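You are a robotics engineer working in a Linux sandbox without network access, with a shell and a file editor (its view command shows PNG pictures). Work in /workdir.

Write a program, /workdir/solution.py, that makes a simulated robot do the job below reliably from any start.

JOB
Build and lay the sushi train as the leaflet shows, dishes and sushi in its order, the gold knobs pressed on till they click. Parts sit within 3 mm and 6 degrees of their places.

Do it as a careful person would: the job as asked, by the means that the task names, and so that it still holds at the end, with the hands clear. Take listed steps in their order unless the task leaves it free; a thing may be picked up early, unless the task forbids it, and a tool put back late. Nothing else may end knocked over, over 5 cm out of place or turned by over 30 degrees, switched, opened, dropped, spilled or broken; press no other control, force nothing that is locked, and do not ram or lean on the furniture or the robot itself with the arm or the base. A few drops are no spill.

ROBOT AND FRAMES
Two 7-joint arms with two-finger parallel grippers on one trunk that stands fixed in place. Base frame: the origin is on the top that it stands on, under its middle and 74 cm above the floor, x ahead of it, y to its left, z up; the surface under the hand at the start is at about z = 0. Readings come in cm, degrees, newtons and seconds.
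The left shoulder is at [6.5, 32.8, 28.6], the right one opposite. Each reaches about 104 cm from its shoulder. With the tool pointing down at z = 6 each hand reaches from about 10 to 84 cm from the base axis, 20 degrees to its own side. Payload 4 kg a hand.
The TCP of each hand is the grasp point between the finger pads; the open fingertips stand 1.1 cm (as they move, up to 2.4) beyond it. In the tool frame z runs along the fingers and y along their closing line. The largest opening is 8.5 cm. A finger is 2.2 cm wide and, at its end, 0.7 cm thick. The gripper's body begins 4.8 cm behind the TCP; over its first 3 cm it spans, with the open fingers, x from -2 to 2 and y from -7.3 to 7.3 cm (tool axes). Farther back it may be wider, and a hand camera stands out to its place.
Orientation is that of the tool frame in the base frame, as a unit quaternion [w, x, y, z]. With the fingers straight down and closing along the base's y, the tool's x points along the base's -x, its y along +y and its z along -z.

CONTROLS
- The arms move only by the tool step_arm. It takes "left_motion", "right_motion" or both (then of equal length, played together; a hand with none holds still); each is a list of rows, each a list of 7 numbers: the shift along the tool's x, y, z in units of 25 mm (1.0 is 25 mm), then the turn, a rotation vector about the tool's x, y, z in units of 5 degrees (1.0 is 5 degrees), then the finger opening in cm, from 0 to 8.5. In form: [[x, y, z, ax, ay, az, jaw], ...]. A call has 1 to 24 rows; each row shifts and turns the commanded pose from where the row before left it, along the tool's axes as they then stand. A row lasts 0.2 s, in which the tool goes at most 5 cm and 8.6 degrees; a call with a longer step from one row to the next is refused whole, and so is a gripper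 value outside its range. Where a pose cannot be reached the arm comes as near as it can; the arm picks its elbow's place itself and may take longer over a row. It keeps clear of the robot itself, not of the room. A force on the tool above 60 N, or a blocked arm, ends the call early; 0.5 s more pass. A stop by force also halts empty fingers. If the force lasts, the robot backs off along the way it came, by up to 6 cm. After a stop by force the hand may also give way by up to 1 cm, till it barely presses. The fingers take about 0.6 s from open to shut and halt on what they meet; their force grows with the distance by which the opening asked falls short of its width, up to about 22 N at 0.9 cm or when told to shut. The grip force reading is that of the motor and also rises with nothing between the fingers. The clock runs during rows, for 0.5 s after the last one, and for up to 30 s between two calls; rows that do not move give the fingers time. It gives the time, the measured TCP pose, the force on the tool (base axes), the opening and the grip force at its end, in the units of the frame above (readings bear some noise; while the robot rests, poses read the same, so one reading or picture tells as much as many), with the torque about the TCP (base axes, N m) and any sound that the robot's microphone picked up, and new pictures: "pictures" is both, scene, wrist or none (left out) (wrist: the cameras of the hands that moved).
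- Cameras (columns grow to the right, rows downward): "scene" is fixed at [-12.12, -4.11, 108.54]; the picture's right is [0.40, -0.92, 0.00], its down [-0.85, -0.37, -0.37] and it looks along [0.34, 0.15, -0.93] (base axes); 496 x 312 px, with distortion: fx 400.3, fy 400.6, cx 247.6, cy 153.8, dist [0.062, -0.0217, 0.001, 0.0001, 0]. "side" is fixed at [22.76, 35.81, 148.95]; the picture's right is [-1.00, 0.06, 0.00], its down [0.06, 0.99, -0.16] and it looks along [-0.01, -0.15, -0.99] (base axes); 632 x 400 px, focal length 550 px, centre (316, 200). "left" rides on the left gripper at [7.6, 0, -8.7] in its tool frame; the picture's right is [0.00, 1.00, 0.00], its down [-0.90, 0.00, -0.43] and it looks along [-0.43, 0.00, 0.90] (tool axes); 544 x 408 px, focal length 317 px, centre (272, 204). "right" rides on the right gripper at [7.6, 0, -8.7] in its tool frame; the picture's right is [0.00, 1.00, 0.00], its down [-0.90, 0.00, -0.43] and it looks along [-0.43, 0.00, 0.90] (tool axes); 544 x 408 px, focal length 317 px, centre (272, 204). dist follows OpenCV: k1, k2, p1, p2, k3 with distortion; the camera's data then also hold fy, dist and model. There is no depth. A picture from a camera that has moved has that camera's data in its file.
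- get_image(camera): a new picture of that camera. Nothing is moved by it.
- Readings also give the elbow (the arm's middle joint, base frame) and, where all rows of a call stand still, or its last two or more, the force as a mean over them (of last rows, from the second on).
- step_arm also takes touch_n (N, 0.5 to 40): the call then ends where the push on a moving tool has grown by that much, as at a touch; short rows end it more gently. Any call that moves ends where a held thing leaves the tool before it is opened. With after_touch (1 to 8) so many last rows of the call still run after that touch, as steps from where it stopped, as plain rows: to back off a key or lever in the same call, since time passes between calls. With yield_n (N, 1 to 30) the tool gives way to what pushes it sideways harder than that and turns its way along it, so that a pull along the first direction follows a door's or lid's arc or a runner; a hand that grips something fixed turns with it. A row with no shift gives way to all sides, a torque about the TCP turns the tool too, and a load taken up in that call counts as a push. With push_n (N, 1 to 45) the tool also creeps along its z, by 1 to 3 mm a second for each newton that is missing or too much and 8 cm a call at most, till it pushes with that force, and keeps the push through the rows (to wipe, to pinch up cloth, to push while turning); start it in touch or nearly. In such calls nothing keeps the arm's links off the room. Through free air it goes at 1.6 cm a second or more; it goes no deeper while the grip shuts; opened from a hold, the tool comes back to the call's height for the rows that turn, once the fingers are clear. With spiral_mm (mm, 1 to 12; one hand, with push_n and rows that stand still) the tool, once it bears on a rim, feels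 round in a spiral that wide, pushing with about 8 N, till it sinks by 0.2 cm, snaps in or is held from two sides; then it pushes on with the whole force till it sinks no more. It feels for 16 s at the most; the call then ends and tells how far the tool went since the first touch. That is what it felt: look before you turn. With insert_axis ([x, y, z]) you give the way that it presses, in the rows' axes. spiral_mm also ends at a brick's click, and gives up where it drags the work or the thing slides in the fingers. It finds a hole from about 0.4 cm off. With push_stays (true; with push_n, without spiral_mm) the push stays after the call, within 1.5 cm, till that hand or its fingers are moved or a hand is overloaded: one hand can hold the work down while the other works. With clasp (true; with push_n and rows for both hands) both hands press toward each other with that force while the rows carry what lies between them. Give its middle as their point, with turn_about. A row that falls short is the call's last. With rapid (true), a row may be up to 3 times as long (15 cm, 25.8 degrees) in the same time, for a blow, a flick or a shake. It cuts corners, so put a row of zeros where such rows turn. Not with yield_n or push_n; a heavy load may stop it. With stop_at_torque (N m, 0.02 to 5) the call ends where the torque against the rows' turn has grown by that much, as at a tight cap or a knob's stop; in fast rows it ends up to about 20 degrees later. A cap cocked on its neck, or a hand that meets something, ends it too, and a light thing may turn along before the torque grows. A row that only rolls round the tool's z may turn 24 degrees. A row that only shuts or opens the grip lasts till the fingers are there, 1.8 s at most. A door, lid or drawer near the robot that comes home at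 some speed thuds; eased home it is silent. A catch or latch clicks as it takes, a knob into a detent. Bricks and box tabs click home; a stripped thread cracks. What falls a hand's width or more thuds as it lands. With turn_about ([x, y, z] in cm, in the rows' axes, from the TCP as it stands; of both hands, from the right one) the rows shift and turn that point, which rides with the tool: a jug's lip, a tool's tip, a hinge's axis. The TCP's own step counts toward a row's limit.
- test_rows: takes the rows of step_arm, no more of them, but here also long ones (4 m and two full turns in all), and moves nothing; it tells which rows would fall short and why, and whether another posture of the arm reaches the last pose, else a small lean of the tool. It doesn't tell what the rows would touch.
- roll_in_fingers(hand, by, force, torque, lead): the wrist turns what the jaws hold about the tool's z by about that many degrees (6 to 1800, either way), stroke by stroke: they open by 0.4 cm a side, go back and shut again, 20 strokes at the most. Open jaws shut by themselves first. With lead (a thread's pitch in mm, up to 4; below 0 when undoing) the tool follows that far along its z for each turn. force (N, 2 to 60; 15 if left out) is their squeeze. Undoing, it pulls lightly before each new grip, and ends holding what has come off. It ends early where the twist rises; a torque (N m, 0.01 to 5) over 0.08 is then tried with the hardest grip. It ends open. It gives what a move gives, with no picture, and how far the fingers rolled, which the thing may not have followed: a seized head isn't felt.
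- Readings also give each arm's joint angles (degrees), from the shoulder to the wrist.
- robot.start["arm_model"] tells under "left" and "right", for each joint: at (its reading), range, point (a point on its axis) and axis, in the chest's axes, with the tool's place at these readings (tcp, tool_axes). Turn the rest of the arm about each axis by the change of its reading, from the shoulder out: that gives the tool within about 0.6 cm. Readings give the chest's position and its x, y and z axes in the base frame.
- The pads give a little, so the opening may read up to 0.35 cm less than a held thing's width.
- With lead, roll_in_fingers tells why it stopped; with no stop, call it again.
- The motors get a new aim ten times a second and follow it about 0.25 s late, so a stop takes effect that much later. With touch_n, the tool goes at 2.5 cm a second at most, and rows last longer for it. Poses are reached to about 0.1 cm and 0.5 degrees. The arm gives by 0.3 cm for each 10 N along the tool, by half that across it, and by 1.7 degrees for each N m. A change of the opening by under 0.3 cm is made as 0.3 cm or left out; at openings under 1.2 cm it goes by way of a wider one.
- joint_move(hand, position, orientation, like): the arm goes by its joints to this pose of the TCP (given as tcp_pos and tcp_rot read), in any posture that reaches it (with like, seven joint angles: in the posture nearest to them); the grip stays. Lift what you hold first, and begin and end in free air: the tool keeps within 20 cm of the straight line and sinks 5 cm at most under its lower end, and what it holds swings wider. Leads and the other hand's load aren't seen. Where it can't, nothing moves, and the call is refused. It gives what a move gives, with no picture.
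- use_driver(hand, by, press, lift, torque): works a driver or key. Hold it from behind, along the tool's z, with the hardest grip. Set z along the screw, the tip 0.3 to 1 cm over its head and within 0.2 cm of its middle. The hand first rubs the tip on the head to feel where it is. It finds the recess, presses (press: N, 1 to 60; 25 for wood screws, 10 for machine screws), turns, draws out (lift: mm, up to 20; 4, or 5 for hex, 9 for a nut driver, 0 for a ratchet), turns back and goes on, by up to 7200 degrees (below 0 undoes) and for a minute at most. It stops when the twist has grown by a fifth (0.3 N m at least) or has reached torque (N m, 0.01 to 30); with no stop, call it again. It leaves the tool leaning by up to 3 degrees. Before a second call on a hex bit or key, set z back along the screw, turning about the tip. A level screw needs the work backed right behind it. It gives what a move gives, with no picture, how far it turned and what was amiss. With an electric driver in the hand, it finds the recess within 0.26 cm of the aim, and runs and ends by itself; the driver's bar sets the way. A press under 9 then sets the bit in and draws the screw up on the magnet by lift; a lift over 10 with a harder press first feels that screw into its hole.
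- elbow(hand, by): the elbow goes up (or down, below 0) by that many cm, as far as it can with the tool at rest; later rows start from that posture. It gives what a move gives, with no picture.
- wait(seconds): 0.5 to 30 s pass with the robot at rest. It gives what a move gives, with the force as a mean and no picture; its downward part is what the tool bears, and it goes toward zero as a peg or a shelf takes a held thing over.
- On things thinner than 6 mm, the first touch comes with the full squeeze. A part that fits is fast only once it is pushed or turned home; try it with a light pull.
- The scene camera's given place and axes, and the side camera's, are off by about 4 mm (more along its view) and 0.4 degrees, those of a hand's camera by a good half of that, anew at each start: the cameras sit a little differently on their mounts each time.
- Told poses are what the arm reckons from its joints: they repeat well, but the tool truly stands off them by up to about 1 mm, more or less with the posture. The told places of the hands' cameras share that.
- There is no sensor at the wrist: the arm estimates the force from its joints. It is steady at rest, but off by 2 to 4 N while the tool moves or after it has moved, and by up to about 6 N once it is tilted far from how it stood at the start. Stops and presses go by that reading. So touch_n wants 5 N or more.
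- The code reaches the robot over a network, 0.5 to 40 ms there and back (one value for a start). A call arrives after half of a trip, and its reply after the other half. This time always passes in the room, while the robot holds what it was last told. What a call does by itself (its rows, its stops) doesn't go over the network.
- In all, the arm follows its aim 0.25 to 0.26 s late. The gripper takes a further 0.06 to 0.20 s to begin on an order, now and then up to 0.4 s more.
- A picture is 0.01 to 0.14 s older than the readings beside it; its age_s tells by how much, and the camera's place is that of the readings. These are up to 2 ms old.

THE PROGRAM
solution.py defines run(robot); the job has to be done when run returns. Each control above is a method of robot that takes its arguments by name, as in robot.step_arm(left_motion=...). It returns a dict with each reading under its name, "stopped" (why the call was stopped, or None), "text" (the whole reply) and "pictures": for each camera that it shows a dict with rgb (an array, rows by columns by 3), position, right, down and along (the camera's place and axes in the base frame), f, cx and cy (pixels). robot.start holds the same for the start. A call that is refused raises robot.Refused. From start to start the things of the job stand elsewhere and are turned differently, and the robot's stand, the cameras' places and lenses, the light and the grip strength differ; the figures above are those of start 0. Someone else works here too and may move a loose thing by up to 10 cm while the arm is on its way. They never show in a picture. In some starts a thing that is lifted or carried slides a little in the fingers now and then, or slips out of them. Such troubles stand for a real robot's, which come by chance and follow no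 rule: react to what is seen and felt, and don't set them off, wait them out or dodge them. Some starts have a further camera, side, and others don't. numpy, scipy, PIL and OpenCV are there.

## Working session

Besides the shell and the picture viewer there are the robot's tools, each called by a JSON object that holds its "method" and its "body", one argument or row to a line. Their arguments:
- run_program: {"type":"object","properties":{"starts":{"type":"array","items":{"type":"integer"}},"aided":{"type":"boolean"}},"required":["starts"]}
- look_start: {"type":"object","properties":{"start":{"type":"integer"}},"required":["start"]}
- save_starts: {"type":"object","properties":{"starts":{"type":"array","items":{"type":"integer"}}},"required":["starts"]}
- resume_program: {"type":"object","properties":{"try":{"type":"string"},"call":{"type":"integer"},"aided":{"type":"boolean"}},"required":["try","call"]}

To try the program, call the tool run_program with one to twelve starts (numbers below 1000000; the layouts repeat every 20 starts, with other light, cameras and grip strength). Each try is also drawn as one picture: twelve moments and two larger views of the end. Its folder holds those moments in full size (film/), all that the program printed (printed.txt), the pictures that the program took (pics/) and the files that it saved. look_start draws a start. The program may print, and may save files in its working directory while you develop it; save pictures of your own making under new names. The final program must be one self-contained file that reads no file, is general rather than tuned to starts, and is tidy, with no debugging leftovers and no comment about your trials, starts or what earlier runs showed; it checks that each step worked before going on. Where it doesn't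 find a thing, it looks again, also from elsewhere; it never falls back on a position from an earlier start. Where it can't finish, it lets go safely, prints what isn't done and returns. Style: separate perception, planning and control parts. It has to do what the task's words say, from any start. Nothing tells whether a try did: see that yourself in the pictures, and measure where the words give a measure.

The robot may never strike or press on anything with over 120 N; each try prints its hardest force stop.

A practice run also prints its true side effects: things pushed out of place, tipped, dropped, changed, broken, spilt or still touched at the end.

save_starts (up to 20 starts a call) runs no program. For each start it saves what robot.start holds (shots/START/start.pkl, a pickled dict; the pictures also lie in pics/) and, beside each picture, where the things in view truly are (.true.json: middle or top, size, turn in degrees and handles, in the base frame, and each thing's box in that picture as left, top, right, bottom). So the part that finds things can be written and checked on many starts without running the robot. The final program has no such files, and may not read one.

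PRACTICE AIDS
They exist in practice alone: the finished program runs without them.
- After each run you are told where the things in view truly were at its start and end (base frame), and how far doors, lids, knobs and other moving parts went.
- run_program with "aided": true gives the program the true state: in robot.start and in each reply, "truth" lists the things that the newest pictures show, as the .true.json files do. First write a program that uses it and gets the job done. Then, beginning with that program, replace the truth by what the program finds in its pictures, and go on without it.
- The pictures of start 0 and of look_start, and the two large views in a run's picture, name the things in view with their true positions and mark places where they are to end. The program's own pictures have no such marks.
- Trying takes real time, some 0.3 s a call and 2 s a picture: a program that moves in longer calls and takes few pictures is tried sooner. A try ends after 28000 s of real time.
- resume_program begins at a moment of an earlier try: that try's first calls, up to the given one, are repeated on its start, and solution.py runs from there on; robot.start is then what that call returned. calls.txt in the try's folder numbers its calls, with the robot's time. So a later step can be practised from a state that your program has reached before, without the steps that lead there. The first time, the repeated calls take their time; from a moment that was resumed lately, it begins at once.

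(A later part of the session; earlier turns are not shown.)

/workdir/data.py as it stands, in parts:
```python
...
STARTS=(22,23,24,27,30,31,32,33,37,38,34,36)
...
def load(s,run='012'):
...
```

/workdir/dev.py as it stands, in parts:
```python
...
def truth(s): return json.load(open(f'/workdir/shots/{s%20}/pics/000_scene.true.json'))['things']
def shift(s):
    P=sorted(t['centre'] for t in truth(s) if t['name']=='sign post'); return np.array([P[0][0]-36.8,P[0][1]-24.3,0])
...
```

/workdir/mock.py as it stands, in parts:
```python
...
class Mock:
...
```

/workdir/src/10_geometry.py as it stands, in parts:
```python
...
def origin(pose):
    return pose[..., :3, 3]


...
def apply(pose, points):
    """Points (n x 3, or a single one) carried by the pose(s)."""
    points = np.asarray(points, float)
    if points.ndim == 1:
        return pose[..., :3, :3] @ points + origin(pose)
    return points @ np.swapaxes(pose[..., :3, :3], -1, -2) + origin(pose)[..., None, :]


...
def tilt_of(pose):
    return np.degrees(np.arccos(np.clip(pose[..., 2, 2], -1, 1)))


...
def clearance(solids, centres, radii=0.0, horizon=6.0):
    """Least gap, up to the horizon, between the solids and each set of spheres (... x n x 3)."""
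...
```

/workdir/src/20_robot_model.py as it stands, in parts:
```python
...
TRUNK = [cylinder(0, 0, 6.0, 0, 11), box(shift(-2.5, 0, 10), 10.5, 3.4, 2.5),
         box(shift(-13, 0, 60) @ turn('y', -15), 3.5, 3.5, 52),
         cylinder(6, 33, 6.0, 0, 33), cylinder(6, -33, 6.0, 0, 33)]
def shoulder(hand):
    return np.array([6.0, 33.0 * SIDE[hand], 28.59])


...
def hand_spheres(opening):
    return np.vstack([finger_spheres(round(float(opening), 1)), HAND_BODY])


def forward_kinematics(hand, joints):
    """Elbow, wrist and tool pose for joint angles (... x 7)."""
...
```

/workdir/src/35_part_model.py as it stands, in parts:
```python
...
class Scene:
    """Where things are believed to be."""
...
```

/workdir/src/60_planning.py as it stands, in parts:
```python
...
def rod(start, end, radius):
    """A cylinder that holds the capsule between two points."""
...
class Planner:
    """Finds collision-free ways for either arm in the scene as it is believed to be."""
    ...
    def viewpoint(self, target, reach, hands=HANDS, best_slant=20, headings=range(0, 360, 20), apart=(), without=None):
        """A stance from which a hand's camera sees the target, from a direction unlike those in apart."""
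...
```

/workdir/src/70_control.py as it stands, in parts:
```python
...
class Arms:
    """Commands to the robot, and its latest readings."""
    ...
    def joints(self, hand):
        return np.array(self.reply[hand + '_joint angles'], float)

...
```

```bash
cd /workdir && cat src/60_planning.py src/70_control.py
```

```text
# ======================================================================================
# Planning: postures, routes, viewpoints and grasps
# ======================================================================================

SWIVELS = np.array([0, -15, 15, -30, 30, -48, 48])
LIMB_RADIUS = 5.0
PITCHES = (0, -10, 10, -20, 20, -30, 30, -40, 40, -50, 50, -60, 60)
HOVER, SPARES, RELEASE = 5.0, (1.6, 0.8), 0.7

Stance = namedtuple('Stance', 'hand tool joints')
Grasp = namedtuple('Grasp', 'hand hold width opening tool hover')
Grasp.__doc__ = """hold: the part's pose in the tool frame; hover: the stance straight above the tool."""


def crowding(gap, least, ample):
    """A cost that is zero for an ample gap, rises to one and is infinite below the least."""
    return np.where(gap < least, np.inf, np.clip((ample - gap) / (ample - least), 0, 1) ** 2)


def rod(start, end, radius):
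    """A cylinder that holds the capsule between two points."""
    axis = unit(end - start)
    across = unit(np.cross(axis, EX if abs(axis[0]) < 0.9 else EY))
    pose = shift(*(start + end) / 2)
    pose[:3, :3] = np.stack([across, np.cross(axis, across), axis], 1)
    return Solid(pose, np.array([0, 0, np.linalg.norm(end - start) / 2 + radius]), radius)


def arm_solids(hand, joints):
    elbow, wrist, tool = forward_kinematics(hand, joints)
    return [rod(shoulder(hand), elbow, 5.5), rod(elbow, wrist, 5.5), rod(wrist, apply(tool, [0, 0, -12]), 5.0),
            box(tool @ shift(0, 0, -4), 2.2, 7.3, 6.5), box(tool @ shift(6, 0, -14), 4.6, 4.5, 6.5)]


def other(hand):
    return HANDS[1 - HANDS.index(hand)]


def load_spheres(kind, hold):
    """Spheres, in the tool frame, that cover a held part."""
    rows = []
    for solid in placed(hold, kind.solids):
        half = solid.half + [solid.radius, solid.radius, 0]
        size = max(half.min(), 0.7)
        grids = [np.linspace(-1, 1, 2 * int(h / size) - 1) * (h - size) if h >= 2 * size else [0] for h in half]
        radius = np.linalg.norm(np.where(half >= 2 * size, np.minimum(half, size), half))
        rows += [(*centre, radius) for centre in apply(solid.pose, list(product(*grids)))]
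    return np.array(rows)


class Planner:
    """Finds collision-free ways for either arm in the scene as it is believed to be."""

    def __init__(self, scene, arms):
        self.scene, self.arms = scene, arms

    def surroundings(self, hand):
        return self.scene.room() + TRUNK[:3] + arm_solids(other(hand), self.arms.joints(other(hand)))

    def limb_gap(self, hand, joints):
        elbow, wrist, _ = forward_kinematics(hand, joints)
        return clearance(self.surroundings(hand) + [TABLE], limb_centres(hand, elbow, wrist), LIMB_RADIUS)

    def postures(self, hand, tools):
        """Joint angles (n x k x 7) and a cost (n) for n straight moves through k tool poses each."""
        joints = inverse_kinematics(hand, tools[:, None], SWIVELS[:, None])
        valid = (np.ptp(joints, axis=2) < 45).all(-1)
        cost = np.full(valid.shape, np.inf)
        if valid.any():
            spare = np.minimum(joints[valid] - JOINT_LOW, JOINT_HIGH - joints[valid]).min((1, 2))
            cost[valid] = 2 * crowding(self.limb_gap(hand, joints[valid]).min(1), 1.0, 5) + crowding(spare, 0, 12)
        cost += (SWIVELS / 50) ** 2
        return joints[np.arange(len(tools)), cost.argmin(1)], cost.min(1)

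    def hand_cost(self, hand, tools, opening, things, least=0.15, ample=1.0):
        """Cost of the hand's nearness to anything at each tool pose."""
        spheres = hand_spheres(opening)
        centres, radii = apply(tools, spheres[:, :3]), spheres[:, 3]
        body = np.where(spheres[:, 2] < -4, 0.35, 0.0)
        return (crowding(clearance(things, centres, radii + body, ample), least, ample)
                + crowding(clearance(self.surroundings(hand), centres, radii + 3 * body, 2.0), 0.3, 2.0)
                + crowding(clearance(self.scene.ground(), centres, radii + body, 0.4), 0.08, 0.2))

    def effort(self, hand, joints):
        return np.abs(joints - self.arms.joints(hand)).max(-1) / 180

    def stance(self, hand, tool):
        joints, cost = self.postures(hand, tool[None, None])
        return Stance(hand, tool, joints[0, 0]) if np.isfinite(cost[0]) else None

    def swing_gap(self, hand, start, end, spheres, solids):
        """Least gap at each sample of a move that is straight in the joints."""
        steps = np.linspace(0, 1, 3 + int(np.abs(end - start)[:6].max() / 1.2 + abs(end - start)[6] / 6))
        joints = start + steps[:, None] * (end - start)
        centres = apply(forward_kinematics(hand, joints)[2], spheres[:, :3])
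        return np.minimum(clearance(solids, centres, spheres[:, 3], 2.0), self.limb_gap(hand, joints))

    def route(self, goal, spheres, without=None):
        """Stances to swing through, so that the spheres on the tool and the arm stay clear."""
        hand = goal.hand
        start = Stance(hand, self.arms.tool(hand), self.arms.joints(hand))
        solids = self.scene.things(without) + self.scene.ground() + self.surroundings(hand)
        ends = [self.swing_gap(hand, end.joints, end.joints, spheres, solids)[0] for end in (start, goal)]
        nodes = [start, goal]

        def clear(i, j):
            least = min([1.5] + [ends[k] - 0.15 for k in (i, j) if k < 2])
            gaps = self.swing_gap(hand, nodes[i].joints, nodes[j].joints, spheres, solids)
            return gaps.min() >= least and np.median(gaps) >= min(least + 0.7, 1.5)

        if clear(0, 1):
            return [goal]
        nodes += self.waypoints(start, goal)
        joints = np.array([node.joints for node in nodes])
        places = np.array([origin(node.tool) for node in nodes])
        lengths = (np.abs(joints[:, None] - joints).max(-1) + 25
                   + np.linalg.norm(places[:, None] - places, axis=-1))
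        lengths[0, 1] = lengths[1, 0] = np.inf
        checked = set()
        for _ in range(150):
            path = shortest_path(lengths)
            if not path:
                break
            blocked = next((edge for edge in zip(path, path[1:]) if edge not in checked and not clear(*edge)), None)
            if blocked is None:
                return [nodes[k] for k in path[1:]]
            checked.update(zip(path, path[1:path.index(blocked[1])]))
            lengths[blocked] = lengths[blocked[::-1]] = np.inf
        raise Setback(f'no clear route for the {hand} hand')

    def waypoints(self, start, goal):
        """Free stances above both ends of a move and between them."""
        hand, tools = goal.hand, []
        middle = (origin(start.tool) + origin(goal.tool)) / 2
        for end in (start.tool, goal.tool):
            level = turn('z', heading_of(end[:3, 1]) - 90) @ DOWN
            for height in (17, 21.5, 26, 30):
                if height > end[2, 3] + 1:
                    tools.append(moved_to(end, [*end[:2, 3], height]))
            tools += [raised(end, 4), raised(end, -5), raised(end, -11)]
            for x, y in (middle[:2], end[:2, 3] - [7, 0], (self.scene.board[0, 3] - 8, middle[1])):
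                tools += [moved_to(level, [x, y, height]) for height in (20, 24, 28)]
        tools = np.array(tools)
        joints, cost = self.postures(hand, tools[:, None])
        cost += self.hand_cost(hand, tools, 4.0, self.scene.things(), 1.5, 2.0)
        return [Stance(hand, tool, q[0]) for tool, q, c in zip(tools, joints, cost) if np.isfinite(c)]

    def viewpoint(self, target, reach, hands=HANDS, best_slant=20, headings=range(0, 360, 20), apart=(), without=None):
        """A stance from which a hand's camera sees the target, from a direction unlike those in apart."""
        heading, slant, stretch = np.array(list(product(headings, (-15, 0, 10, 20, 30, 42, 55), (1, 1.2, 1.45)))).T
        tools = turn('z', heading) @ turn('y', 25.5 - slant) @ DOWN
        cameras = tools @ CAMERA_MOUNT
        sight = unit(cameras[:, :3, 2] - 0.05 * cameras[:, :3, 1])
        tools = moved_to(tools, target - (reach * stretch)[:, None] * sight - origin(cameras))
        rays = target - sight[:, None] * np.linspace(2.2, 15, 20)[:, None]
        common = 3 * (stretch - 1) + 4 * np.clip(1.2 - clearance(self.scene.things(without), rays, 0, 1.2), 0, 1.5)
        common += ((slant - best_slant) / 22) ** 2
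        for direction in apart:
            common += 16 * np.clip(sight @ unit(direction) - 0.75, 0, 1)
        options = []
        for hand in hands:
            joints, cost = self.postures(hand, tools[:, None])
            fit = np.isfinite(cost)
            if fit.any():
                cost = (cost + common + self.effort(hand, joints[:, 0]))[fit] + self.hand_cost(
                    hand, tools[fit], self.arms.jaw[hand], self.scene.things(), 1.5, 3.0)
                cost += 0.03 * max(0, -SIDE[hand] * (target[1] - self.scene.board[1, 3]))
                options.append((cost.min(), Stance(hand, tools[fit][cost.argmin()], joints[fit][cost.argmin(), 0])))
        return cheapest(options, 'no place to look from')

    def rate(self, hand, tools, width, spare, rise, things, own):
        """Cost and hover joints of coming straight down to each tool pose with the jaws round a part."""
        cost = np.where(-tools[:, 2, 2] > 0.45, 0.0, np.inf)
        cost += np.where(np.abs(tools[:, 2, 1]) < 0.3, 8 * tools[:, 2, 1] ** 2, np.inf)
        joints = np.zeros((len(tools), 7))
        fit = np.isfinite(cost)
        if fit.any():
            found, cost_there = self.postures(hand, np.stack([raised(tools[fit], rise), tools[fit]], 1))
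            joints[fit], cost[fit] = found[:, 0], cost[fit] + cost_there
        for height, opening, solids in ((0, width, things), (0, width + spare, things),
                                        (rise / 3, width + spare, things), (rise, width + spare, things + own)):
            fit = np.isfinite(cost)
            if fit.any():
                cost[fit] += self.hand_cost(hand, raised(tools[fit], height), opening, solids)
        return cost + 2 * (1 + tools[:, 2, 2]), joints

    def grasp(self, part, goals, goal_costs=0.0, hands=HANDS, effort=1.0):
        """The best grasp of a part with which it can be set down in one of the goal poses."""
        things, kind = self.scene.things(part), part.kind
        poses = [part.pose, part.pose @ turn('y', 180)] if kind.flips and tilt_of(part.pose) > 45 else [part.pose]
        best, chosen = np.inf, None
        for price, grip, holds in grip_styles(kind):
            for hand, pose in product(hands, poses):
                if price >= best:
                    return chosen
                tools = pose @ inverse(holds)
                picks = [self.rate(hand, tools, grip.width, spare, HOVER, things, part.solids()) for spare in SPARES]
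                costs = np.array([cost + effort * self.effort(hand, joints) + 0.7 * k
                                  for k, (cost, joints) in enumerate(picks)])
                for k in np.argsort(costs.min(0))[:4 if kind.period else 1]:
                    spare = costs[:, k].argmin()
                    cost = price + costs[spare, k]
                    if cost < best:
                        cost += (self.rate(hand, goals @ inverse(holds[k]), grip.width, RELEASE, 3, things, [])[0]
                                 + goal_costs).min()
                    if cost < best:
                        hover = Stance(hand, raised(tools[k], HOVER), picks[spare][1][k])
                        best, chosen = cost, Grasp(hand, inverse(tools[k]) @ pose, grip.width,
                                                   grip.width + SPARES[spare], tools[k], hover)
        if chosen is None:
            raise Setback(f'no way to grasp the {part.name}')
        return chosen

    def delivery(self, part, grasp, goals, rise, goal_costs=0.0):
        """The goal pose that suits a held part best, and the stance that holds the part above it."""
        tools = goals @ inverse(grasp.hold)
        cost, joints = self.rate(grasp.hand, tools, grasp.width, RELEASE, rise, self.scene.things(part), [])
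        cost = cost + goal_costs + self.effort(grasp.hand, joints)
        return cheapest([(c, (goal, Stance(grasp.hand, raised(tool, rise), q)))
                         for c, goal, tool, q in zip(cost, goals, tools, joints)],
                        f'no way to set the {part.name} down')


def cheapest(options, complaint):
    options = [option for option in options if np.isfinite(option[0])]
    if not options:
        raise Setback(complaint)
    return min(options, key=lambda option: option[0])[1]


def shortest_path(lengths):
    """Nodes of the shortest way from node 0 to node 1, or None."""
    best, before = np.full(len(lengths), np.inf), {}
    best[0], waiting = 0, set(range(len(lengths)))
    while 1 in waiting:
        node = min(waiting, key=lambda k: best[k])
        if np.isinf(best[node]):
            return None
        waiting.remove(node)
        for k in np.flatnonzero(best[node] + lengths[node] < best):
            best[k], before[k] = best[node] + lengths[node, k], node
    path = [1]
    while path[0]:
        path.insert(0, int(before[path[0]]))
    return path


def grip_styles(kind):
    """The ways to hold a part, best first: a price, the grip and the part's poses in the tool frame."""
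    styles = []
    for grip in kind.grips:
        for pitch, offset, (rank, depth) in product(PITCHES, (0, -0.5, 0.5), enumerate(grip.depths)):
            tools = (shift(*grip.point) @ turn('z', np.array(grip.azimuths)) @ turn('y', pitch) @ DOWN
                     @ shift(offset, 0, depth - fingertip(grip.width)))
            styles.append((abs(pitch) / 25 + 2.4 * abs(offset) + 0.8 * rank, grip, inverse(tools)))
    return sorted(styles, key=lambda style: style[0])
# ======================================================================================
# Control: moving the arms and the grippers
# ======================================================================================

class Arms:
    """Commands to the robot, and its latest readings."""

    def __init__(self, robot):
        self.robot, self.reply = robot, dict(robot.start)
        self.jaw = {hand: OPEN for hand in HANDS}

    def call(self, control, **arguments):
        try:
            self.reply.update(getattr(self.robot, control)(**arguments))
        except self.robot.Refused as refusal:
            raise Setback(f'{control} was refused: {refusal}')
        return self.reply['stopped']

    def tool(self, hand):
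        w, x, y, z = self.reply[hand + '_tcp_rot']
        return shift(*self.reply[hand + '_tcp_pos']) @ spin(Rotation.from_quat([x, y, z, w]).as_rotvec(degrees=True))

    def joints(self, hand):
        return np.array(self.reply[hand + '_joint angles'], float)

    def width(self, hand):
        return self.reply[hand + '_grip_width']

    def force(self, hand):
        return np.array(self.reply[hand + '_contact_force'], float)

    def play(self, hand, rows, **options):
        """Send rows of a shift and a turn in the tool's axes; tells why they were stopped, if they were."""
        rows = [[*map(float, np.r_[row[:3] / 2.5, row[3:] / 5]), float(self.jaw[hand])] for row in np.array(rows)]
        return self.call('step_arm', **{hand + '_motion': rows}, **options)

    def rows_to(self, hand, goal, step):
        start = self.tool(hand)
        way, twist = origin(goal) - origin(start), rotation_between(start, goal)
        count = int(np.clip(np.ceil(max(np.linalg.norm(way) / step, np.linalg.norm(twist) / 7)), 1, 23))
        return [np.r_[way @ (start @ spin(twist * k / count))[:3, :3], twist] / count for k in range(count)]

    def glide(self, hand, goal, step=2.5, **options):
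        """Move the tool along a straight line."""
        return self.play(hand, self.rows_to(hand, goal, step) + [np.zeros(6)], **options)

    def pause(self, hand, rows=1, **options):
        return self.play(hand, np.zeros((rows, 6)), **options)

    def swing(self, stance):
        """Move by the joints into a stance."""
        x, y, z, w = Rotation.from_matrix(stance.tool[:3, :3]).as_quat().tolist()
        if self.call('joint_move', hand=stance.hand, position=origin(stance.tool).tolist(),
                     orientation=[w, x, y, z], like=stance.joints.tolist()):
            raise Setback(f'the {stance.hand} arm was stopped: {self.reply["stopped"]}')

    def set_jaw(self, hand, opening, **options):
        self.jaw[hand] = float(np.clip(opening, 0, OPEN))
        self.pause(hand, 2, **options)
```

```bash
cd /workdir && cat x/common.py x/e6.py data.py t1.py t6.py t9.py | cut -c1-240; cat mock.py
```

```text
import json, pickle, time
np.set_printoptions(precision=2, suppress=True, linewidth=200)
KINDS = {'flask': FLASK, 'post': POST, 'sleeve': SLEEVE, 'sign': SIGN, 'dish': DISH, 'roll': ROLL, 'nigiri': NIGIRI}
LOG = []


class Dev:
    def __init__(s, robot, site, truth):
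        s.arms = Arms(robot); s.scene = Scene(); s.plan = Planner(s.scene, s.arms)
        s.scene.board = s.scene.base = shift(*site, 0)
        s.scene.leaflet = s.scene.board @ shift(17.5, 0, 0)
        s.mount = {h: CAMERA_MOUNT for h in HANDS}
        for t in truth:
            k = KINDS[t['name'].split()[-1]]
            s.scene.parts.append(Part(t['name'], k, shift(*t['centre']) @ turn('z', t['yaw'])))

    def part(s, name, k=0):
        return [p for p in s.scene.parts if name in p.name][k]

    def look(s, hand, tag, move=True):
        if move:
            s.arms.pause(hand, pictures='wrist')
        r = s.arms.reply; p = dict(r['pictures'][hand])
        v = View(p, hand, r[hand + '_tcp_pos'], r[hand + '_grip_width'], s.mount[hand])
        p['png'] = cv2.imencode('.png', p.pop('rgb'))[1].tobytes()
        p.update(tag=tag, hand=hand, tcp=np.array(r[hand + '_tcp_pos']), width=r[hand + '_grip_width'], truth=r.get('truth'),
                 joints=r[hand + '_joint angles'], tools={h: s.arms.tool(h) for h in HANDS})
        LOG.append(p); pickle.dump(LOG, open('log.pkl', 'wb'))
        return v

    def go(s, stance, part=None, hold=None):
        sp = hand_spheres(s.arms.width(stance.hand))
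        if hold is not None:
            sp = np.vstack([sp, load_spheres(part.kind, hold)])
        for st in s.plan.route(stance, sp, part if hold is not None else None):
            s.arms.swing(st)

    def park(s, hand):
        s.go(s.plan.stance(hand, s.scene.board @ shift(-3, 47 * SIDE[hand], 22) @ turn('z', 180) @ DOWN))

    def say(s, hand, tag):
        r = s.arms.reply
        print(tag, r[hand + '_tcp_pos'], 'F', r[hand + '_contact_force'], 'w', r[hand + '_grip_width'], str(r['stopped'])[:60], 't', r['clock'])

    def aim(s, hand, target, dist, heading, slant):
        R = turn('z', heading) @ turn('y', 25.5 - slant) @ DOWN; C = R @ CAMERA_MOUNT
        st = s.plan.stance(hand, moved_to(R, np.array(target) - dist * C[:3, 2] - origin(C)))
        if st is None:
            print('no stance', hand, target, heading, slant); return False
        try:
            s.go(st)
        except Setback as e:
            print(e); return False
        return True

    def touch(s, hand, x, y, z0, z1, tag):
        T = s.arms.tool(hand)
        s.arms.glide(hand, moved_to(T, [x, y, max(z0, T[2, 3])])); s.arms.glide(hand, moved_to(T, [x, y, z0]))
        s.arms.glide(hand, moved_to(T, [x, y, z1]), 0.15, touch_n=6)
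        s.say(hand, tag); print('   tip z', s.arms.tool(hand)[2, 3] - fingertip(s.arms.width(hand)))
        s.arms.glide(hand, T)

    def around(s, goal, kind):
        return goal @ turn('z', np.arange(0, 360, kind.period or 15))

    def pick(s, p, goal, hands=HANDS):
        a = s.arms; goals = s.around(goal, p.kind)
        g = s.plan.grasp(p, goals, hands=hands); h = g.hand
        a.set_jaw(h, g.opening); s.go(g.hover); s.look(h, 'hover ' + p.name)
        a.glide(h, g.tool, 1.0, touch_n=8); a.set_jaw(h, 0); s.say(h, 'grip ' + p.name)
        a.glide(h, raised(g.tool, 5), 1.5)
        return g

    def carry(s, p, g, goal, rise):
        G, st = s.plan.delivery(p, g, s.around(goal, p.kind), rise)
        s.go(st, p, g.hold); s.look(g.hand, 'above ' + p.name)
        return G @ inverse(g.hold), G

    def release(s, p, g, G, up=6):
        a = s.arms; h = g.hand
        a.set_jaw(h, g.width + RELEASE); p.pose = G
        a.glide(h, raised(a.tool(h), up), pictures='wrist'); s.look(h, 'placed ' + p.name, False)
        for t in a.reply.get('truth') or []:
            if p.name in t['name']: print('   truth', t['centre'], t['tilt'], t['yaw'], t['foot_top_z'], 'goal', origin(G))
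SURVEY = (('left', -12, 33), ('left', 10, 33), ('left', -13, 4), ('left', 13, 9), ('right', 13, -9), ('right', 10, -33), ('right', -12, -30))


def run(robot):
    truth = robot.start['truth']
    n = [k for k in range(20) if any(np.allclose(json.load(open(f'/workdir/shots/{k}/pics/000_scene.true.json'))['things'][0]['centre'], t['centre'], atol=.11) and 'flask' in t['name'] for t in truth)][0]
    truth = json.load(open(f'/workdir/shots/{n}/pics/000_scene.true.json'))['things']
    P = sorted(t['centre'] for t in truth if t['name'] == 'sign post')
    d = Dev(robot, (P[0][0] - 3, P[0][1] - 28.3), truth); a = d.arms; sc = d.scene
    for p, t in zip(sc.parts, truth):
        if t['tilt'] > 45 and p.kind is SIGN: p.pose = p.pose @ turn('x', 90)
    for g in HANDS:
        d.mount[g] = calibrate_camera([d.look(g, 'start', False)])
    for g in HANDS:
        T = a.tool(g)
        if T[2, 3] > 24: a.glide(g, moved_to(T, [*T[:2, 3], 24]), 4)
    d.park('right')
    rng = np.random.default_rng(n)
    for h in HANDS:
        for g, x, y in SURVEY:
            if g == h:
                try:
                    d.go(d.plan.viewpoint(apply(sc.board, [x, y, 1.7]), 29, (h,), 8, (160, 180, 200))); d.look(h, 'survey')
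                except Setback as e: print(x, y, e)
        a.set_jaw(h, 4)
        mine = [(p, t) for p, t in zip(sc.parts, truth) if (p.pose[1, 3] > sc.board[1, 3]) == (h == 'left')]
        hard = [m for m in mine if m[1]['tilt'] > 3 or m[0].kind is SIGN]
        easy = [m for m in mine if not any(m[0] is k[0] for k in hard)]
        for p, t in sorted(hard + [easy[k] for k in rng.permutation(len(easy))[:(2 if h == 'left' else 4)]], key=lambda m: m[0].pose[1, 3] * SIDE[h]):
            try:
                c = origin(p.pose); d.go(d.plan.viewpoint(c, 17 + 4 * (p.kind in (SIGN, POST)), (h,), 25, without=p)); v = d.look(h, p.name)
                if t['tilt'] > 3:
                    d.go(d.plan.viewpoint(c, 17 + 4 * (p.kind is SIGN), (h,), 35, apart=[c - origin(v.camera)], without=p)); d.look(h, p.name)
            except Setback as e: print(p.name, e)
        if h == 'left': d.park(h)
"""Logged pictures with calibrated cameras and true poses."""
from dev import *
import solution as S, time
from t1 import mkview,pic
STARTS=(22,23,24,27,30,31,32,33,37,38,34,36)
def kind(name):
    w=name.split()
    if w[-1]=='dish': return S.dish_kind(w[0])
    if w[-1]=='nigiri': return S.nigiri_kind(w[0])
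    return dict(flask=S.FLASK,post=S.POST,sleeve=S.SLEEVE,sign=S.SIGN,roll=S.ROLL,knob=S.KNOB)[w[-1]]
def load(s,run='012'):
    L=pickle.load(open(f'/workdir/runs/{run}_start{s}/log.pkl','rb'))
    M={h:S.calibrate_camera(pic(p),p['width']) for h in S.HANDS for p in [next(p for p in L if p['hand']==h)]}
    V=[]
    for p in L:
        v=mkview(p,M[p['hand']]); v.tag=p['tag']; v.truth=p['truth']; v.tools=p['tools']; V.append(v)
    sc=S.Scene(); sc.board=sc.base=S.shift(*(np.array([33.8,-4,0])+shift(s))); sc.leaflet=sc.board@S.shift(17.5,0,0)
    for t in truth(s):
        p=S.Part(t['name'],kind(t['name']),S.shift(*t['centre'])@S.turn('z',t['yaw'])); p.t=t; sc.parts.append(p)
    return sc,V
def bgr(v,g=1): return (255*v.image[...,::-1]**g).astype(np.uint8).copy()
from dev import *
import solution as S, time
def pic(p): return dict(p,rgb=dec(p))
def mkview(p,mount=S.CAMERA_MOUNT):
    tool=S.moved_to(S.told_camera(p)@S.inverse(S.CAMERA_MOUNT),p['tcp']); sol=S.placed(tool,S.finger_solids(p['width']))+S.TRUNK
    if 'tools' in p:
        T=p['tools'][S.other(p['hand'])]; sol=sol+[S.box(T@S.shift(0,0,-4),2.2,7.3,6.5),S.box(T@S.shift(3,0,-20),7.6,4.5,12.5)]
    v=S.View(pic(p),tool@mount,sol); v.tool=tool; v.hand=p['hand']; v.opening=p['width']; return v
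"""Survey test: find all parts without truth."""
from data import *
import sys
from multiprocessing import Pool
ORDER=['sign','dish','post','sleeve','flask','nigiri','knob','roll']
KN=pickle.load(open('knobs.pkl','rb'))
def setup(s):
    sc,V=load(s); W=[v for v in V if v.tag in('start','survey')]
    sc.board=S.fit_board(W,sc.board); sc.leaflet=S.find_leaflet(W,sc.board); sc.base=S.moved_to(np.eye(4),S.origin(sc.board))
    G={h:S.white_balance([v for v in W if v.hand==h],sc.board) for h in S.HANDS}
    for v in V: v.gains=G[v.hand]
    for k in range(2):
        p=S.Part('knob',S.KNOB); p.t=dict(name='knob',centre=KN[s][k%len(KN[s])],tilt=0,yaw=0); sc.parts.append(p)
    return sc,V,W
def err(sc,p,pose):
    t=min((q.t for q in sc.parts if q.name==p.name),key=lambda t:np.linalg.norm(t['centre']-S.origin(pose)))
    tl=S.tilt_of(pose); tl=min(tl,180-tl) if p.kind.flips else tl
    return S.origin(pose)-t['centre'],tl-t['tilt'],S.wrap(S.heading_of(pose[:3,0])-t['yaw'],180) if p.kind.period else 0,t
def one(s):
    sc,V,W=setup(s); t0=time.time(); SS=[S.Sight(v,v.gains,sc) for v in W]; out=[]; qs=[]
    for p in sc.parts: p.pose=None
    S.find_parts(sc.parts,SS,sc)
    for p in sc.parts:
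        if p.pose is None: out.append(p.name+' NONE'); continue
        J=S.Judge(p,SS,sc,S.origin(p.pose)); q=J.match(p.pose).quality; d,dt,dy,t=err(sc,p,p.pose)
        if np.linalg.norm(d)>.45 or abs(dt)>12 or abs(dy)>10 or q<.33: out.append(f"{p.name} q{q:.2f} d{d.round(1)} tilt{t['tilt']}{dt:+.0f} yaw{dy:+.0f}")
    pickle.dump([p.pose for p in sc.parts],open(f'/tmp/found{s}.pkl','wb'))
    return f'{s} {time.time()-t0:.0f}s '+'; '.join(out)
if __name__=='__main__':
    cv2.setNumThreads(0)
    with Pool(2) as P:
        for r in P.imap(one,[int(a) for a in sys.argv[1:]] or STARTS): print(r)
"""Close-up test: start from the survey's result, inspect in the logged close-ups."""
from gt import *
def one(s):
    sc,V,W=setup(s); F=pickle.load(open(f'/tmp/found{s}.pkl','rb')); G=pickle.load(open(f'runs/012_start{s}/gt.pkl','rb')); out=[]; E=[]
    for p,f in zip(sc.parts,F): p.pose=f
    for p in sc.parts:
        if p.pose is None: continue
        k=min((k for k,q in enumerate(sc.parts) if q.name==p.name),key=lambda k:S.distance(G[k],p.pose)); g=G[k]; t=sc.parts[k].t
        C=[v for v in V if v.tag==p.name and np.abs(v.project(S.origin(g))-[272,188]).max()<25]
        if not C: continue
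        t0=time.time(); m=S.inspect_part(p,[S.Sight(v,v.gains,sc) for v in C],sc); d=S.origin(m.pose)-S.origin(g); c=m.pose[:3,2]@g[:3,2]
        a=np.degrees(np.arccos(np.clip(abs(c) if p.kind.flips else c,-1,1))); y=np.degrees(np.arccos(min(1,abs(m.pose[:3,0]@g[:3,0])))) if p.kind.period else 0
        E.append((p.kind.name,t['tilt']>0,*(S.origin(m.pose)-t['centre']),a,y,time.time()-t0))
        if np.linalg.norm(d)>.17 or a>5 or y>4 or m.quality<.4: out.append(f"{p.name} n{len(C)} q{m.quality:.2f} d{d.round(2)} tilt{t['tilt']} a{a:.0f} y{y:.0f}")
    return f'{s} '+'; '.join(out),E
if __name__=='__main__':
    cv2.setNumThreads(0); A=[]
    with Pool(2) as P:
        for r,E in P.imap(one,[int(a) for a in sys.argv[1:]] or STARTS):
            A+=E
            if len(r)>3: print(r)
    for k in sorted({a[:2] for a in A}):
        X=np.array([a[2:] for a in A if a[:2]==k]); print(k,len(X),np.sqrt((X**2).mean(0)).round(2))
"""Kinematic mock of the robot: catches code errors before a real try."""
from dev import *
import solution as S, os, copy
from scipy.spatial.transform import Rotation as Rot
class Mock:
    class Refused(Exception): pass
    def __init__(s,n):
        s.start=start(n); s.start['truth']=truth(n); s.r={k:v for k,v in s.start.items()}; s.calls=0; s.pics=0
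        a=S.Arms(s); s.T={h:a.tool(h) for h in S.HANDS}
    def out(s,pics=()):
        s.calls+=1; r=dict(s.r); r['stopped']=None; r['text']=''; r['pictures']={}
        for h in S.HANDS:
            x,y,z,w=Rot.from_matrix(s.T[h][:3,:3]).as_quat(); r[h+'_tcp_pos']=s.T[h][:3,3].round(2).tolist(); r[h+'_tcp_rot']=[w,x,y,z]
        for h in pics:
            C=s.T[h]@S.CAMERA_MOUNT; s.pics+=1; r['pictures'][h]=dict(s.start['pictures'][h],position=C[:3,3],right=C[:3,0],down=C[:3,1],along=C[:3,2])
        return r
    def step_arm(s,left_motion=None,right_motion=None,pictures=None,**kw):
        hs=[]
        for h,m in (('left',left_motion),('right',right_motion)):
            if m is None: continue
            hs.append(h); assert 1<=len(m)<=24
            for row in m:
                assert np.linalg.norm(row[:3])<=2.001 and np.linalg.norm(row[3:6])<=8.6/5 and 0<=row[6]<=8.5,row
                s.T[h]=s.T[h]@S.shift(*np.array(row[:3])*2.5)@S.spin(np.array(row[3:6])*5); s.r[h+'_grip_width']=row[6]
            q=S.inverse_kinematics(h,s.T[h],np.arange(-60,61,3.)); d=np.nan_to_num(np.linalg.norm(q-s.r[h+'_joint angles'],axis=1),nan=1e9)
            if d.min()<1e8: s.r[h+'_joint angles']=q[d.argmin()].tolist()
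            else: print('MOCK: no ik',h,s.T[h][:3,3])
            s.r['clock']+=.2*len(m)+.5
        return s.out(hs if pictures else ())
    def joint_move(s,hand,position,orientation,like):
        w,x,y,z=orientation; s.T[hand]=S.shift(*position)@S.spin(Rot.from_quat([x,y,z,w]).as_rotvec(degrees=True))
        s.r['clock']+=1+np.abs(np.array(like)-s.r[hand+'_joint angles']).max()/25; s.r[hand+'_joint angles']=like; return s.out()
    def wait(s,seconds): s.r['clock']+=seconds; return s.out()
if __name__=='__main__':
    import sys,time
    m=Mock(int(sys.argv[1])); os.makedirs('/tmp/mock',exist_ok=True); os.chdir('/tmp/mock'); t=time.time(); S.run(m); print('calls',m.calls,'pics',m.pics,'clock',m.r['clock'],'cpu',time.time()-t)
```

View /workdir/start0/pics/000_scene.png

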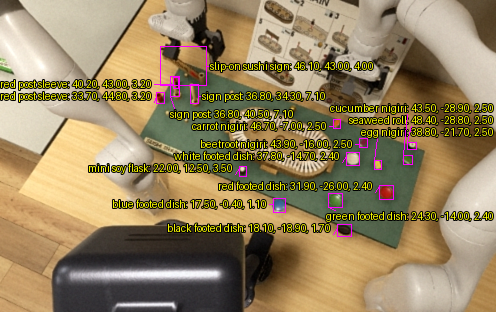

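```bash
cd /workdir && cat dev.py mont.py gt.py | cut -c1-260; python3 - <<'E'
from dev import *
for s in range(20):
    T=truth(s); sh=np.array([33.8,-4,0])+shift(s)
    print(s, sh[:2], [(t['name'],(np.array(t['centre'])-sh).round(1).tolist(),t['tilt'],t['yaw']) for t in T if t['tilt']>3])
E
```

```text
import pickle,json,glob,numpy as np,cv2
from mont import mont
np.set_printoptions(precision=3,suppress=True,linewidth=200)
def start(s): return pickle.load(open(f'/workdir/shots/{s}/start.pkl','rb'))
def truth(s): return json.load(open(f'/workdir/shots/{s%20}/pics/000_scene.true.json'))['things']
def shift(s):
    P=sorted(t['centre'] for t in truth(s) if t['name']=='sign post'); return np.array([P[0][0]-36.8,P[0][1]-24.3,0])
def proj(p,X):
    X=np.atleast_2d(X)-p['position']; z=X@p['along']; x=X@p['right']/z; y=X@p['down']/z
    if p.get('dist') is not None:
        k=p['dist']; r=x*x+y*y; g=1+k[0]*r+k[1]*r*r; x=x*g;y=y*g
    return np.stack([p['f']*x+p['cx'],p['f']*y+p['cy']],1)
def dec(p): return cv2.imdecode(np.frombuffer(p['png'],np.uint8),1)
def ortho(p,z,c,sz,k,im=None):
    xs=c[0]+sz[0]/2-(np.arange(int(sz[0]*k))+.5)/k; ys=c[1]+sz[1]/2-(np.arange(int(sz[1]*k))+.5)/k
    X=np.stack([*np.meshgrid(xs,ys,indexing='ij'),np.full((len(xs),len(ys)),z)],-1)
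    q=proj(p,X.reshape(-1,3)).reshape(len(xs),len(ys),2).astype(np.float32)-.5
    return cv2.remap(dec(p)[:,:,::-1] if im is None else im,q[...,0],q[...,1],cv2.INTER_CUBIC)
import cv2, numpy as np, sys
def mont(files, cols, scale=1.0, out='v/m.png', crop=None):
    ims=[]
    for f in files:
        im=cv2.imread(f) if isinstance(f,str) else f
        if im is None: continue
        if crop: im=im[crop[1]:crop[3],crop[0]:crop[2]]
        im=cv2.resize(im,None,fx=scale,fy=scale,interpolation=cv2.INTER_CUBIC if scale>1 else cv2.INTER_AREA)
        ims.append(im)
    h=max(i.shape[0] for i in ims); w=max(i.shape[1] for i in ims)
    rows=(len(ims)+cols-1)//cols
    M=np.zeros((rows*h,cols*w,3),np.uint8)
    for k,i in enumerate(ims):
        M[k//cols*h:k//cols*h+i.shape[0],k%cols*w:k%cols*w+i.shape[1]]=i
    cv2.imwrite(out,M)
if __name__=='__main__':
    mont(sys.argv[4:],int(sys.argv[2]),float(sys.argv[3]),sys.argv[1])
"""Reference poses (fitted near the truth) and colour samples."""
from t6 import *
from collections import defaultdict
def outline(im,v,p,pose,k=1,org=(0,0),col=(255,0,255)):
    for lo,up,_ in p.kind.lofts:
        if len(lo)>2 and np.ptp(up,axis=0).max()>.1: cv2.polylines(im,[np.int32(((v.project(S.apply(pose,up))-org)*k-.5)*8)],True,col,1,cv2.LINE_AA,3)
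def crop(v,p,pose,half=44,k=2,text='',draw=True):
    c=v.project(S.origin(pose)).astype(int); im=cv2.getRectSubPix(bgr(v,.75),(2*half,2*half),(c[0]-.5,c[1]-.5)); im=cv2.resize(im,None,fx=k,fy=k,interpolation=cv2.INTER_CUBIC)
    if draw:
        o=im.copy(); outline(o,v,p,pose,k,c-half); im=cv2.addWeighted(im,.45,o,.55,0)
    cv2.putText(im,text,(0,10),0,.38,(255,255,255)); return im
def gather(D,s,sc,V,rng):
    for v in V:
        ref=S.BOARD_COLOUR/v.gains; hid=v.hidden(sc.room()); parts=v.silhouettes([x for p in sc.parts if p.pose is not None for x in p.solids()],3)
        fx=v.silhouettes(sc.fixtures()+S.placed(sc.board,[S.LABEL])); bd=v.silhouettes(sc.ground()[1:]); close=S.grown(parts|fx,14)|(S.grown(bd,14)&S.grown(~bd,14))
        X=v.on_level(np.stack(np.meshgrid(*map(np.arange,v.size)),-1)+.5,0)-S.origin(sc.board); near=(np.abs(X[...,0])<24)&(np.abs(X[...,1])<48)
        free=~S.grown(hid,3)&~parts
        for m,mask in (('board',~S.grown(~bd|fx,3)),('table',~S.grown(bd|fx,3)&near),('fixture',~S.grown(~fx,1))):
            for mk,n in ((mask&free&close,20),(mask&free&~close,120)):
                px=v.image[mk]
                if len(px): D[m,v.hand].append(px[rng.integers(0,len(px),len(px)//n+1)])
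        for p in sc.parts:
            if p.pose is None or (s==24 and 'red foot' in p.name): continue
            P=S.apply(p.pose,p.fine.points); F=p.fine.facets@p.pose[:3,:3].T; d=S.origin(v.camera)-P; dist=np.linalg.norm(d.mean(0))
            q=v.project(P)
            if dist>34 or not ((q>0)&(q<v.size-1)).all(1).any(): continue
            dep=v.depths(sc.things(p)+sc.ground()[1:]); ok=((F*d).sum(1)>0)&(S.sample(np.minimum(dep,99),q)>v.depth_of(P))&(S.sample(hid.astype(np.float32),q)==0)&((q>0)&(q<v.size-1)).all(1)
            for n,m in enumerate(p.surfaces):
                if ' ' in m and m!='ink card': continue
                img=np.zeros(v.image.shape[:2],np.uint8); qq=q[ok&(p.fine.surfaces==n)].astype(int); img[qq[:,1],qq[:,0]]=1
                img=cv2.erode(cv2.morphologyEx(img,cv2.MORPH_CLOSE,np.ones((5,5))),np.ones((3,3))); px=v.image[img>0]
                if m=='ink card' and len(px)>30: px=px[px.sum(1)<np.percentile(px.sum(1),85)*.4]; m='ink'
                if len(px) and ' ' not in m: D[m,v.hand].append(px[rng.integers(0,len(px),min(len(px),500))])
def one(s):
    sc,V,W=setup(s); SS=[S.Sight(v,v.gains,sc) for v in V]; ims=[]; log=[]
    for p in sc.parts: p.pose=S.shift(*p.t['centre'])@S.turn('z',p.t['yaw']) if p.t['tilt']==0 else None
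    for p in sc.parts:
        t=p.t; J=S.Judge(p,SS,sc,np.array(t['centre']),1)
        if t['tilt']==0: m=J.refine(p.pose,np.array([.1,.1,0,0,0,1*(p.kind.period>0)]),p.fine,5,False)
        else:
            R=S.turn('z',np.arange(0,360,10.))@S.turn('x',t['tilt'])
            if p.kind is S.SIGN: R=S.turn('z',t['yaw']+np.array([0,180.]*2))@S.turn('y',np.array([1,1,-1,-1])*(10 if t['tilt']<45 else 6*(t['centre'][2]>1.2)))@S.turn('x',90*(t['tilt']>45))
            P=S.moved_to(R,t['centre']); P=P[J.scores(P,p.rough)[0].argmax()]; a=1.5 if p.kind is S.SIGN else 4
            m=J.refine(P,np.array([.12,.12,.06,a,a,a]),p.fine,8,False,stiffness=.004)
            for v in V:
                if v.tag==p.name and np.abs(v.project(S.origin(m.pose))-[272,188]).max()<25 and p.kind is not S.SIGN: ims.append(crop(v,p,m.pose,text=f"{s} q{m.quality:.2f} t{t['tilt']}/{S.tilt_of(m.pose):.0f}"))
        p.pose=m.pose; log.append((s,p.name,t['tilt'],S.origin(m.pose)-t['centre'],m.quality))
    pickle.dump([p.pose for p in sc.parts],open(f'/workdir/runs/012_start{s}/gt.pkl','wb'))
    D=defaultdict(list); gather(D,s,sc,V,np.random.default_rng(0)); G={v.hand:v.gains for v in V}
    return {k:(s,k[1],S.BOARD_COLOUR/G[k[1]],np.concatenate(px)) for k,px in D.items()},ims,log
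if __name__=='__main__':
    cv2.setNumThreads(0); D=defaultdict(list); I=[]; LG=[]
    with Pool(2) as P:
        for d,ims,log in P.imap(one,STARTS):
            I+=ims; LG+=log
            for k,r in d.items(): D[k[0]].append(r)
    pickle.dump(dict(D),open('/workdir/col2.pkl','wb')); mont(I,11,1)
    for n in sorted({l[1] for l in LG}):
        d=np.array([l[3] for l in LG if l[1]==n]); q=[l[4] for l in LG if l[1]==n]; print(n,d.mean(0).round(2),d.std(0).round(2),'q',np.percentile(q,[0,50]).round(2))
0 [33.8  6. ] [('blue footed dish', [-16.3, -6.4, 1.1], 32, -70.0), ('black footed dish', [-15.7, -24.9, 1.7], 70, -149.0)]
1 [33.8 -4. ] [('green footed dish', [-15.7, -17.0, 1.7], 69, 16.0), ('black footed dish', [-14.6, -40.3, 1.1], 33, -27.0)]
2 [33.8  6. ] [('red post sleeve', [0.8, 40.6, 0.9], 90, 0.0), ('slip-on sushi sign', [16.2, 27.5, 3.8], 10, 5.0), ('red footed dish', [13.1, -39.7, 1.7], 67, -7.0), ('blue footed dish', [-16.3, -35.4, 1.1], 33, 25.0)]
3 [33.8 -4. ] [('mini soy flask', [-17.5, 26.4, 1.0], 90, 91.0), ('red post sleeve', [2.4, 42.7, 0.9], 90, 171.0), ('carrot nigiri', [16.0, -7.0, 0.6], 90, 91.0), ('seaweed roll', [16.9, -27.7, 0.9], 90, -92.0)]
4 [28.8 11. ] [('slip-on sushi sign', [3.4, 42.2, 0.8], 90, 177.0), ('blue footed dish', [-16.3, -16.2, 1.1], 33, 48.0), ('green footed dish', [-16.3, -35.8, 1.1], 33, -1.0)]
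5 [28.8 -4. ] []
6 [33.8 -9. ] [('black footed dish', [-15.7, -13.9, 1.7], 75, -81.0)]
7 [33.8 -4. ] [('red footed dish', [15.7, -29.4, 1.7], 68, -67.0), ('green footed dish', [-15.7, -38.9, 1.7], 66, 32.0)]
8 [33.8 -4. ] []
9 [33.8 11. ] [('green footed dish', [-15.7, -20.6, 1.7], 68, -93.0)]
10 [33.8 -4. ] [('slip-on sushi sign', [8.5, 40.4, 3.8], 11, 72.0), ('red footed dish', [15.7, -25.8, 1.7], 67, 105.0), ('black footed dish', [-16.3, -23.1, 1.1], 34, -65.0)]
11 [33.8 -4. ] [('red post sleeve', [0.5, 41.4, 0.9], 90, -28.0), ('blue footed dish', [-9.1, -39.9, 1.6], 57, 174.0), ('cucumber nigiri', [7.9, -40.9, 0.6], 90, 0.0)]
12 [33.8 -4. ] [('slip-on sushi sign', [18.1, 29.1, 1.7], 91, 34.0), ('egg nigiri', [-5.6, -41.5, 0.6], 90, 0.0)]
13 [33.8 -4. ] [('mini soy flask', [-19.7, 21.2, 0.9], 101, -132.0), ('red post sleeve', [4.3, 41.1, 0.9], 90, -1.0), ('slip-on sushi sign', [16.4, 27.6, 1.8], 93, 28.0)]
14 [28.8 -4. ] [('blue footed dish', [-15.7, -15.0, 1.7], 73, 78.0), ('black footed dish', [-16.2, -6.0, 1.1], 33, 163.0)]
15 [33.8 -4. ] [('red footed dish', [0.2, -40.3, 1.1], 32, -160.0)]
16 [33.8 -4. ] []
17 [28.8  1. ] [('red post sleeve', [0.0, 41.8, 0.9], 90, -166.0), ('egg nigiri', [-2.0, -40.2, 0.6], 90, 1.0), ('seaweed roll', [17.1, -27.7, 0.9], 90, -90.0), ('black footed dish', [-15.7, -15.9, 1.7], 66, -58.0)]
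18 [33.8 -4. ] [('mini soy flask', [-11.5, 42.8, 1.0], 90, 10.0), ('red post sleeve', [5.2, 42.5, 0.9], 90, 161.0), ('egg nigiri', [9.4, -40.1, 0.6], 90, 0.0), ('green footed dish', [-11.9, -40.3, 1.1], 33, 23.0), ('black footed dish', [-15.7, -14.6, 1.7], 77, 93.0)]
19 [33.8 -4. ] [('red footed dish', [9.0, -40.0, 1.5], 53, -30.0)]
```

```bash
cd /workdir && export OMP_NUM_THREADS=1 OPENBLAS_NUM_THREADS=1; ls runs/012_start37; cat runs/012_start37/printed.txt | cut -c1-400 | head; head -30 runs/012_start37/calls.txt | cut -c1-330; grep -rn "heard" runs/010*/printed.txt | head -5 | cut -c1-600
```

```text
calls.txt
film
film.png
gt.pkl
log.pkl
pics
printed.txt
solution.py
-12 33 joint_move was refused: it found no way there; nothing moved
-12 -30 joint_move was refused: it found no way there; nothing moved
1 1.2 s step_arm
2 2.1 s step_arm
3 8.3 s joint_move
4 10.4 s joint_move
5 16.4 s joint_move
6 17.1 s step_arm
7 24.0 s joint_move
8 24.8 s step_arm
9 26.9 s joint_move
10 27.6 s step_arm
11 29.1 s step_arm
12 30.7 s joint_move
13 31.4 s step_arm
14 32.6 s joint_move
15 36.6 s joint_move
16 37.3 s step_arm
17 40.8 s joint_move
18 41.5 s step_arm
19 43.1 s joint_move
20 45.2 s joint_move
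21 45.9 s step_arm
22 48.0 s joint_move
23 48.7 s step_arm
24 52.3 s joint_move
25 56.4 s joint_move
26 57.1 s step_arm
27 59.1 s joint_move
28 59.9 s step_arm
29 61.3 s step_arm
30 63.6 s joint_move
6:   dz -1.6260700832538646 ['stopped', 'text', 'clock', 'left_tcp_pos', 'left_tcp_rot', 'left_contact_force', 'left_torque', 'left_grip_width', 'left_gripper_force', 'left_joint angles', 'left_elbow', 'right_tcp_pos', 'right_tcp_rot', 'right_contact_force', 'right_torque', 'right_grip_width', 'right_gripper_force', 'right_joint angles', 'right_elbow', "left joints allow a turn about the tool's z of", 'chest position', 'chest axes', 'truth', 'pictures', 'arm_model', 'left_mean force', 'right_mean force', "right joints allow a turn about the tool's z of", 'stopped in row 14 (left hand)', 'stopp
9:heard: snap
```

```bash
cd /workdir && export OMP_NUM_THREADS=1 OPENBLAS_NUM_THREADS=1; sed -n 5,14p runs/010*/printed.txt | cut -c1-1200; cat > /tmp/a.py <<'E'
import sys; sys.path.insert(0,'/workdir')
from data import *
from mock import Mock
import time
for s in STARTS:
    L=pickle.load(open(f'/workdir/runs/012_start{s}/log.pkl','rb'))
    out=[]
    for p in L:
        if p['tag']!='survey': continue
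        h=p['hand']; e,w,T=S.forward_kinematics(h,p['joints'])
        sp=S.hand_spheres(8.5); C=S.apply(T,sp[:,:3])
        g1=S.clearance([S.rod(S.shoulder(h),e,5.0)],C,sp[:,3],20.); g2=S.clearance(S.TRUNK[3:],C,sp[:,3],20.); g3=S.clearance(S.TRUNK[:3],C,sp[:,3],20.)
        if min(g1,g2,g3)<6: out.append((h,p['tcp'].round(0).tolist(),round(float(g1),1),round(float(g2),1),round(float(g3),1),round(p['joints'][3])))
    print(s,out)
m=Mock(37); a=S.Arms(m); sc=S.Scene(); sc.board=sc.base=S.shift(28.8,1,0); sc.leaflet=sc.board@S.shift(17.5,0,0); P=S.Planner(sc,a)
for h,x,y in (('left',-12,33),('right',-12,-30)):
    st=P.viewpoint(S.apply(sc.board,[x,y,1.7]),29,(h,),8,(160,180,200)); e,w,T=S.forward_kinematics(h,st.joints); sp=S.hand_spheres(8.5); C=S.apply(T,sp[:,:3])
    print(h,S.origin(st.tool),st.joints.round(0),S.clearance([S.rod(S.shoulder(h),e,5.0)],C,sp[:,3],20.),S.clearance(S.TRUNK[3:],C,sp[:,3],20.), S.tilt_of(st.tool))
E
python3 /tmp/a.py
```

```text
press [34.03, 3.7, 17.71] F [1.7, -1.1, -0.4] w 1.96 stopped in row 20 (left hand): the force on the tool changed t 178.3
   dz -1.6260700832538646 ['stopped', 'text', 'clock', 'left_tcp_pos', 'left_tcp_rot', 'left_contact_force', 'left_torque', 'left_grip_width', 'left_gripper_force', 'left_joint angles', 'left_elbow', 'right_tcp_pos', 'right_tcp_rot', 'right_contact_force', 'right_torque', 'right_grip_width', 'right_gripper_force', 'right_joint angles', 'right_elbow', "left joints allow a turn about the tool's z of", 'chest position', 'chest axes', 'truth', 'pictures', 'arm_model', 'left_mean force', 'right_mean force', "right joints allow a turn about the tool's z of", 'stopped in row 14 (left hand)', 'stopped in row 15 (left hand)', 'heard', 'stopped in row 20 (left hand)'] ol's z of: [260.0, -230.0]
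chest position: [-0.0, 0.01, 28.58]
chest axes: [[1.0, 0.0, 0.0], [0.0, 1.0, 0.0], [0.0, 0.0, 1.0]]
heard: snap
stopped in row 20 (left hand): the force on the tool changed by as much as was asked; the commanded pose now lies on the row's line, as far along as the tool got
press [34.09, 3.53, 17.07] F [2.1, 0.1, 15.1] w 1.96 None t 181.0
   dz -2.266070083253865 t_elbow: [9.41, -36.0, 70.41]
left joints allow a turn about the tool's z of: [260.0, -230.0]
chest position: [-0.0, 0.01, 28.58]
22 [('left', [21.0, 39.0, 26.0], 4.8, 3.1, 20.0, 136)]
23 []
24 []
27 []
30 []
31 []
32 []
33 []
37 []
38 []
34 [('left', [20.0, 28.0, 26.0], 7.0, 5.0, 20.0, 134)]
36 []
left [16.19  34.222 25.875] [-41. -39.   4. 139. -12.  73.  67.] 0.8373865042103681 -1.4546105123480826 164.5
right [ 20.144 -27.783  25.62 ] [ 20. -25.   0. 134.   0.  65.  -0.] 6.957532368143605 4.95043235843384 174.50000000000003
```

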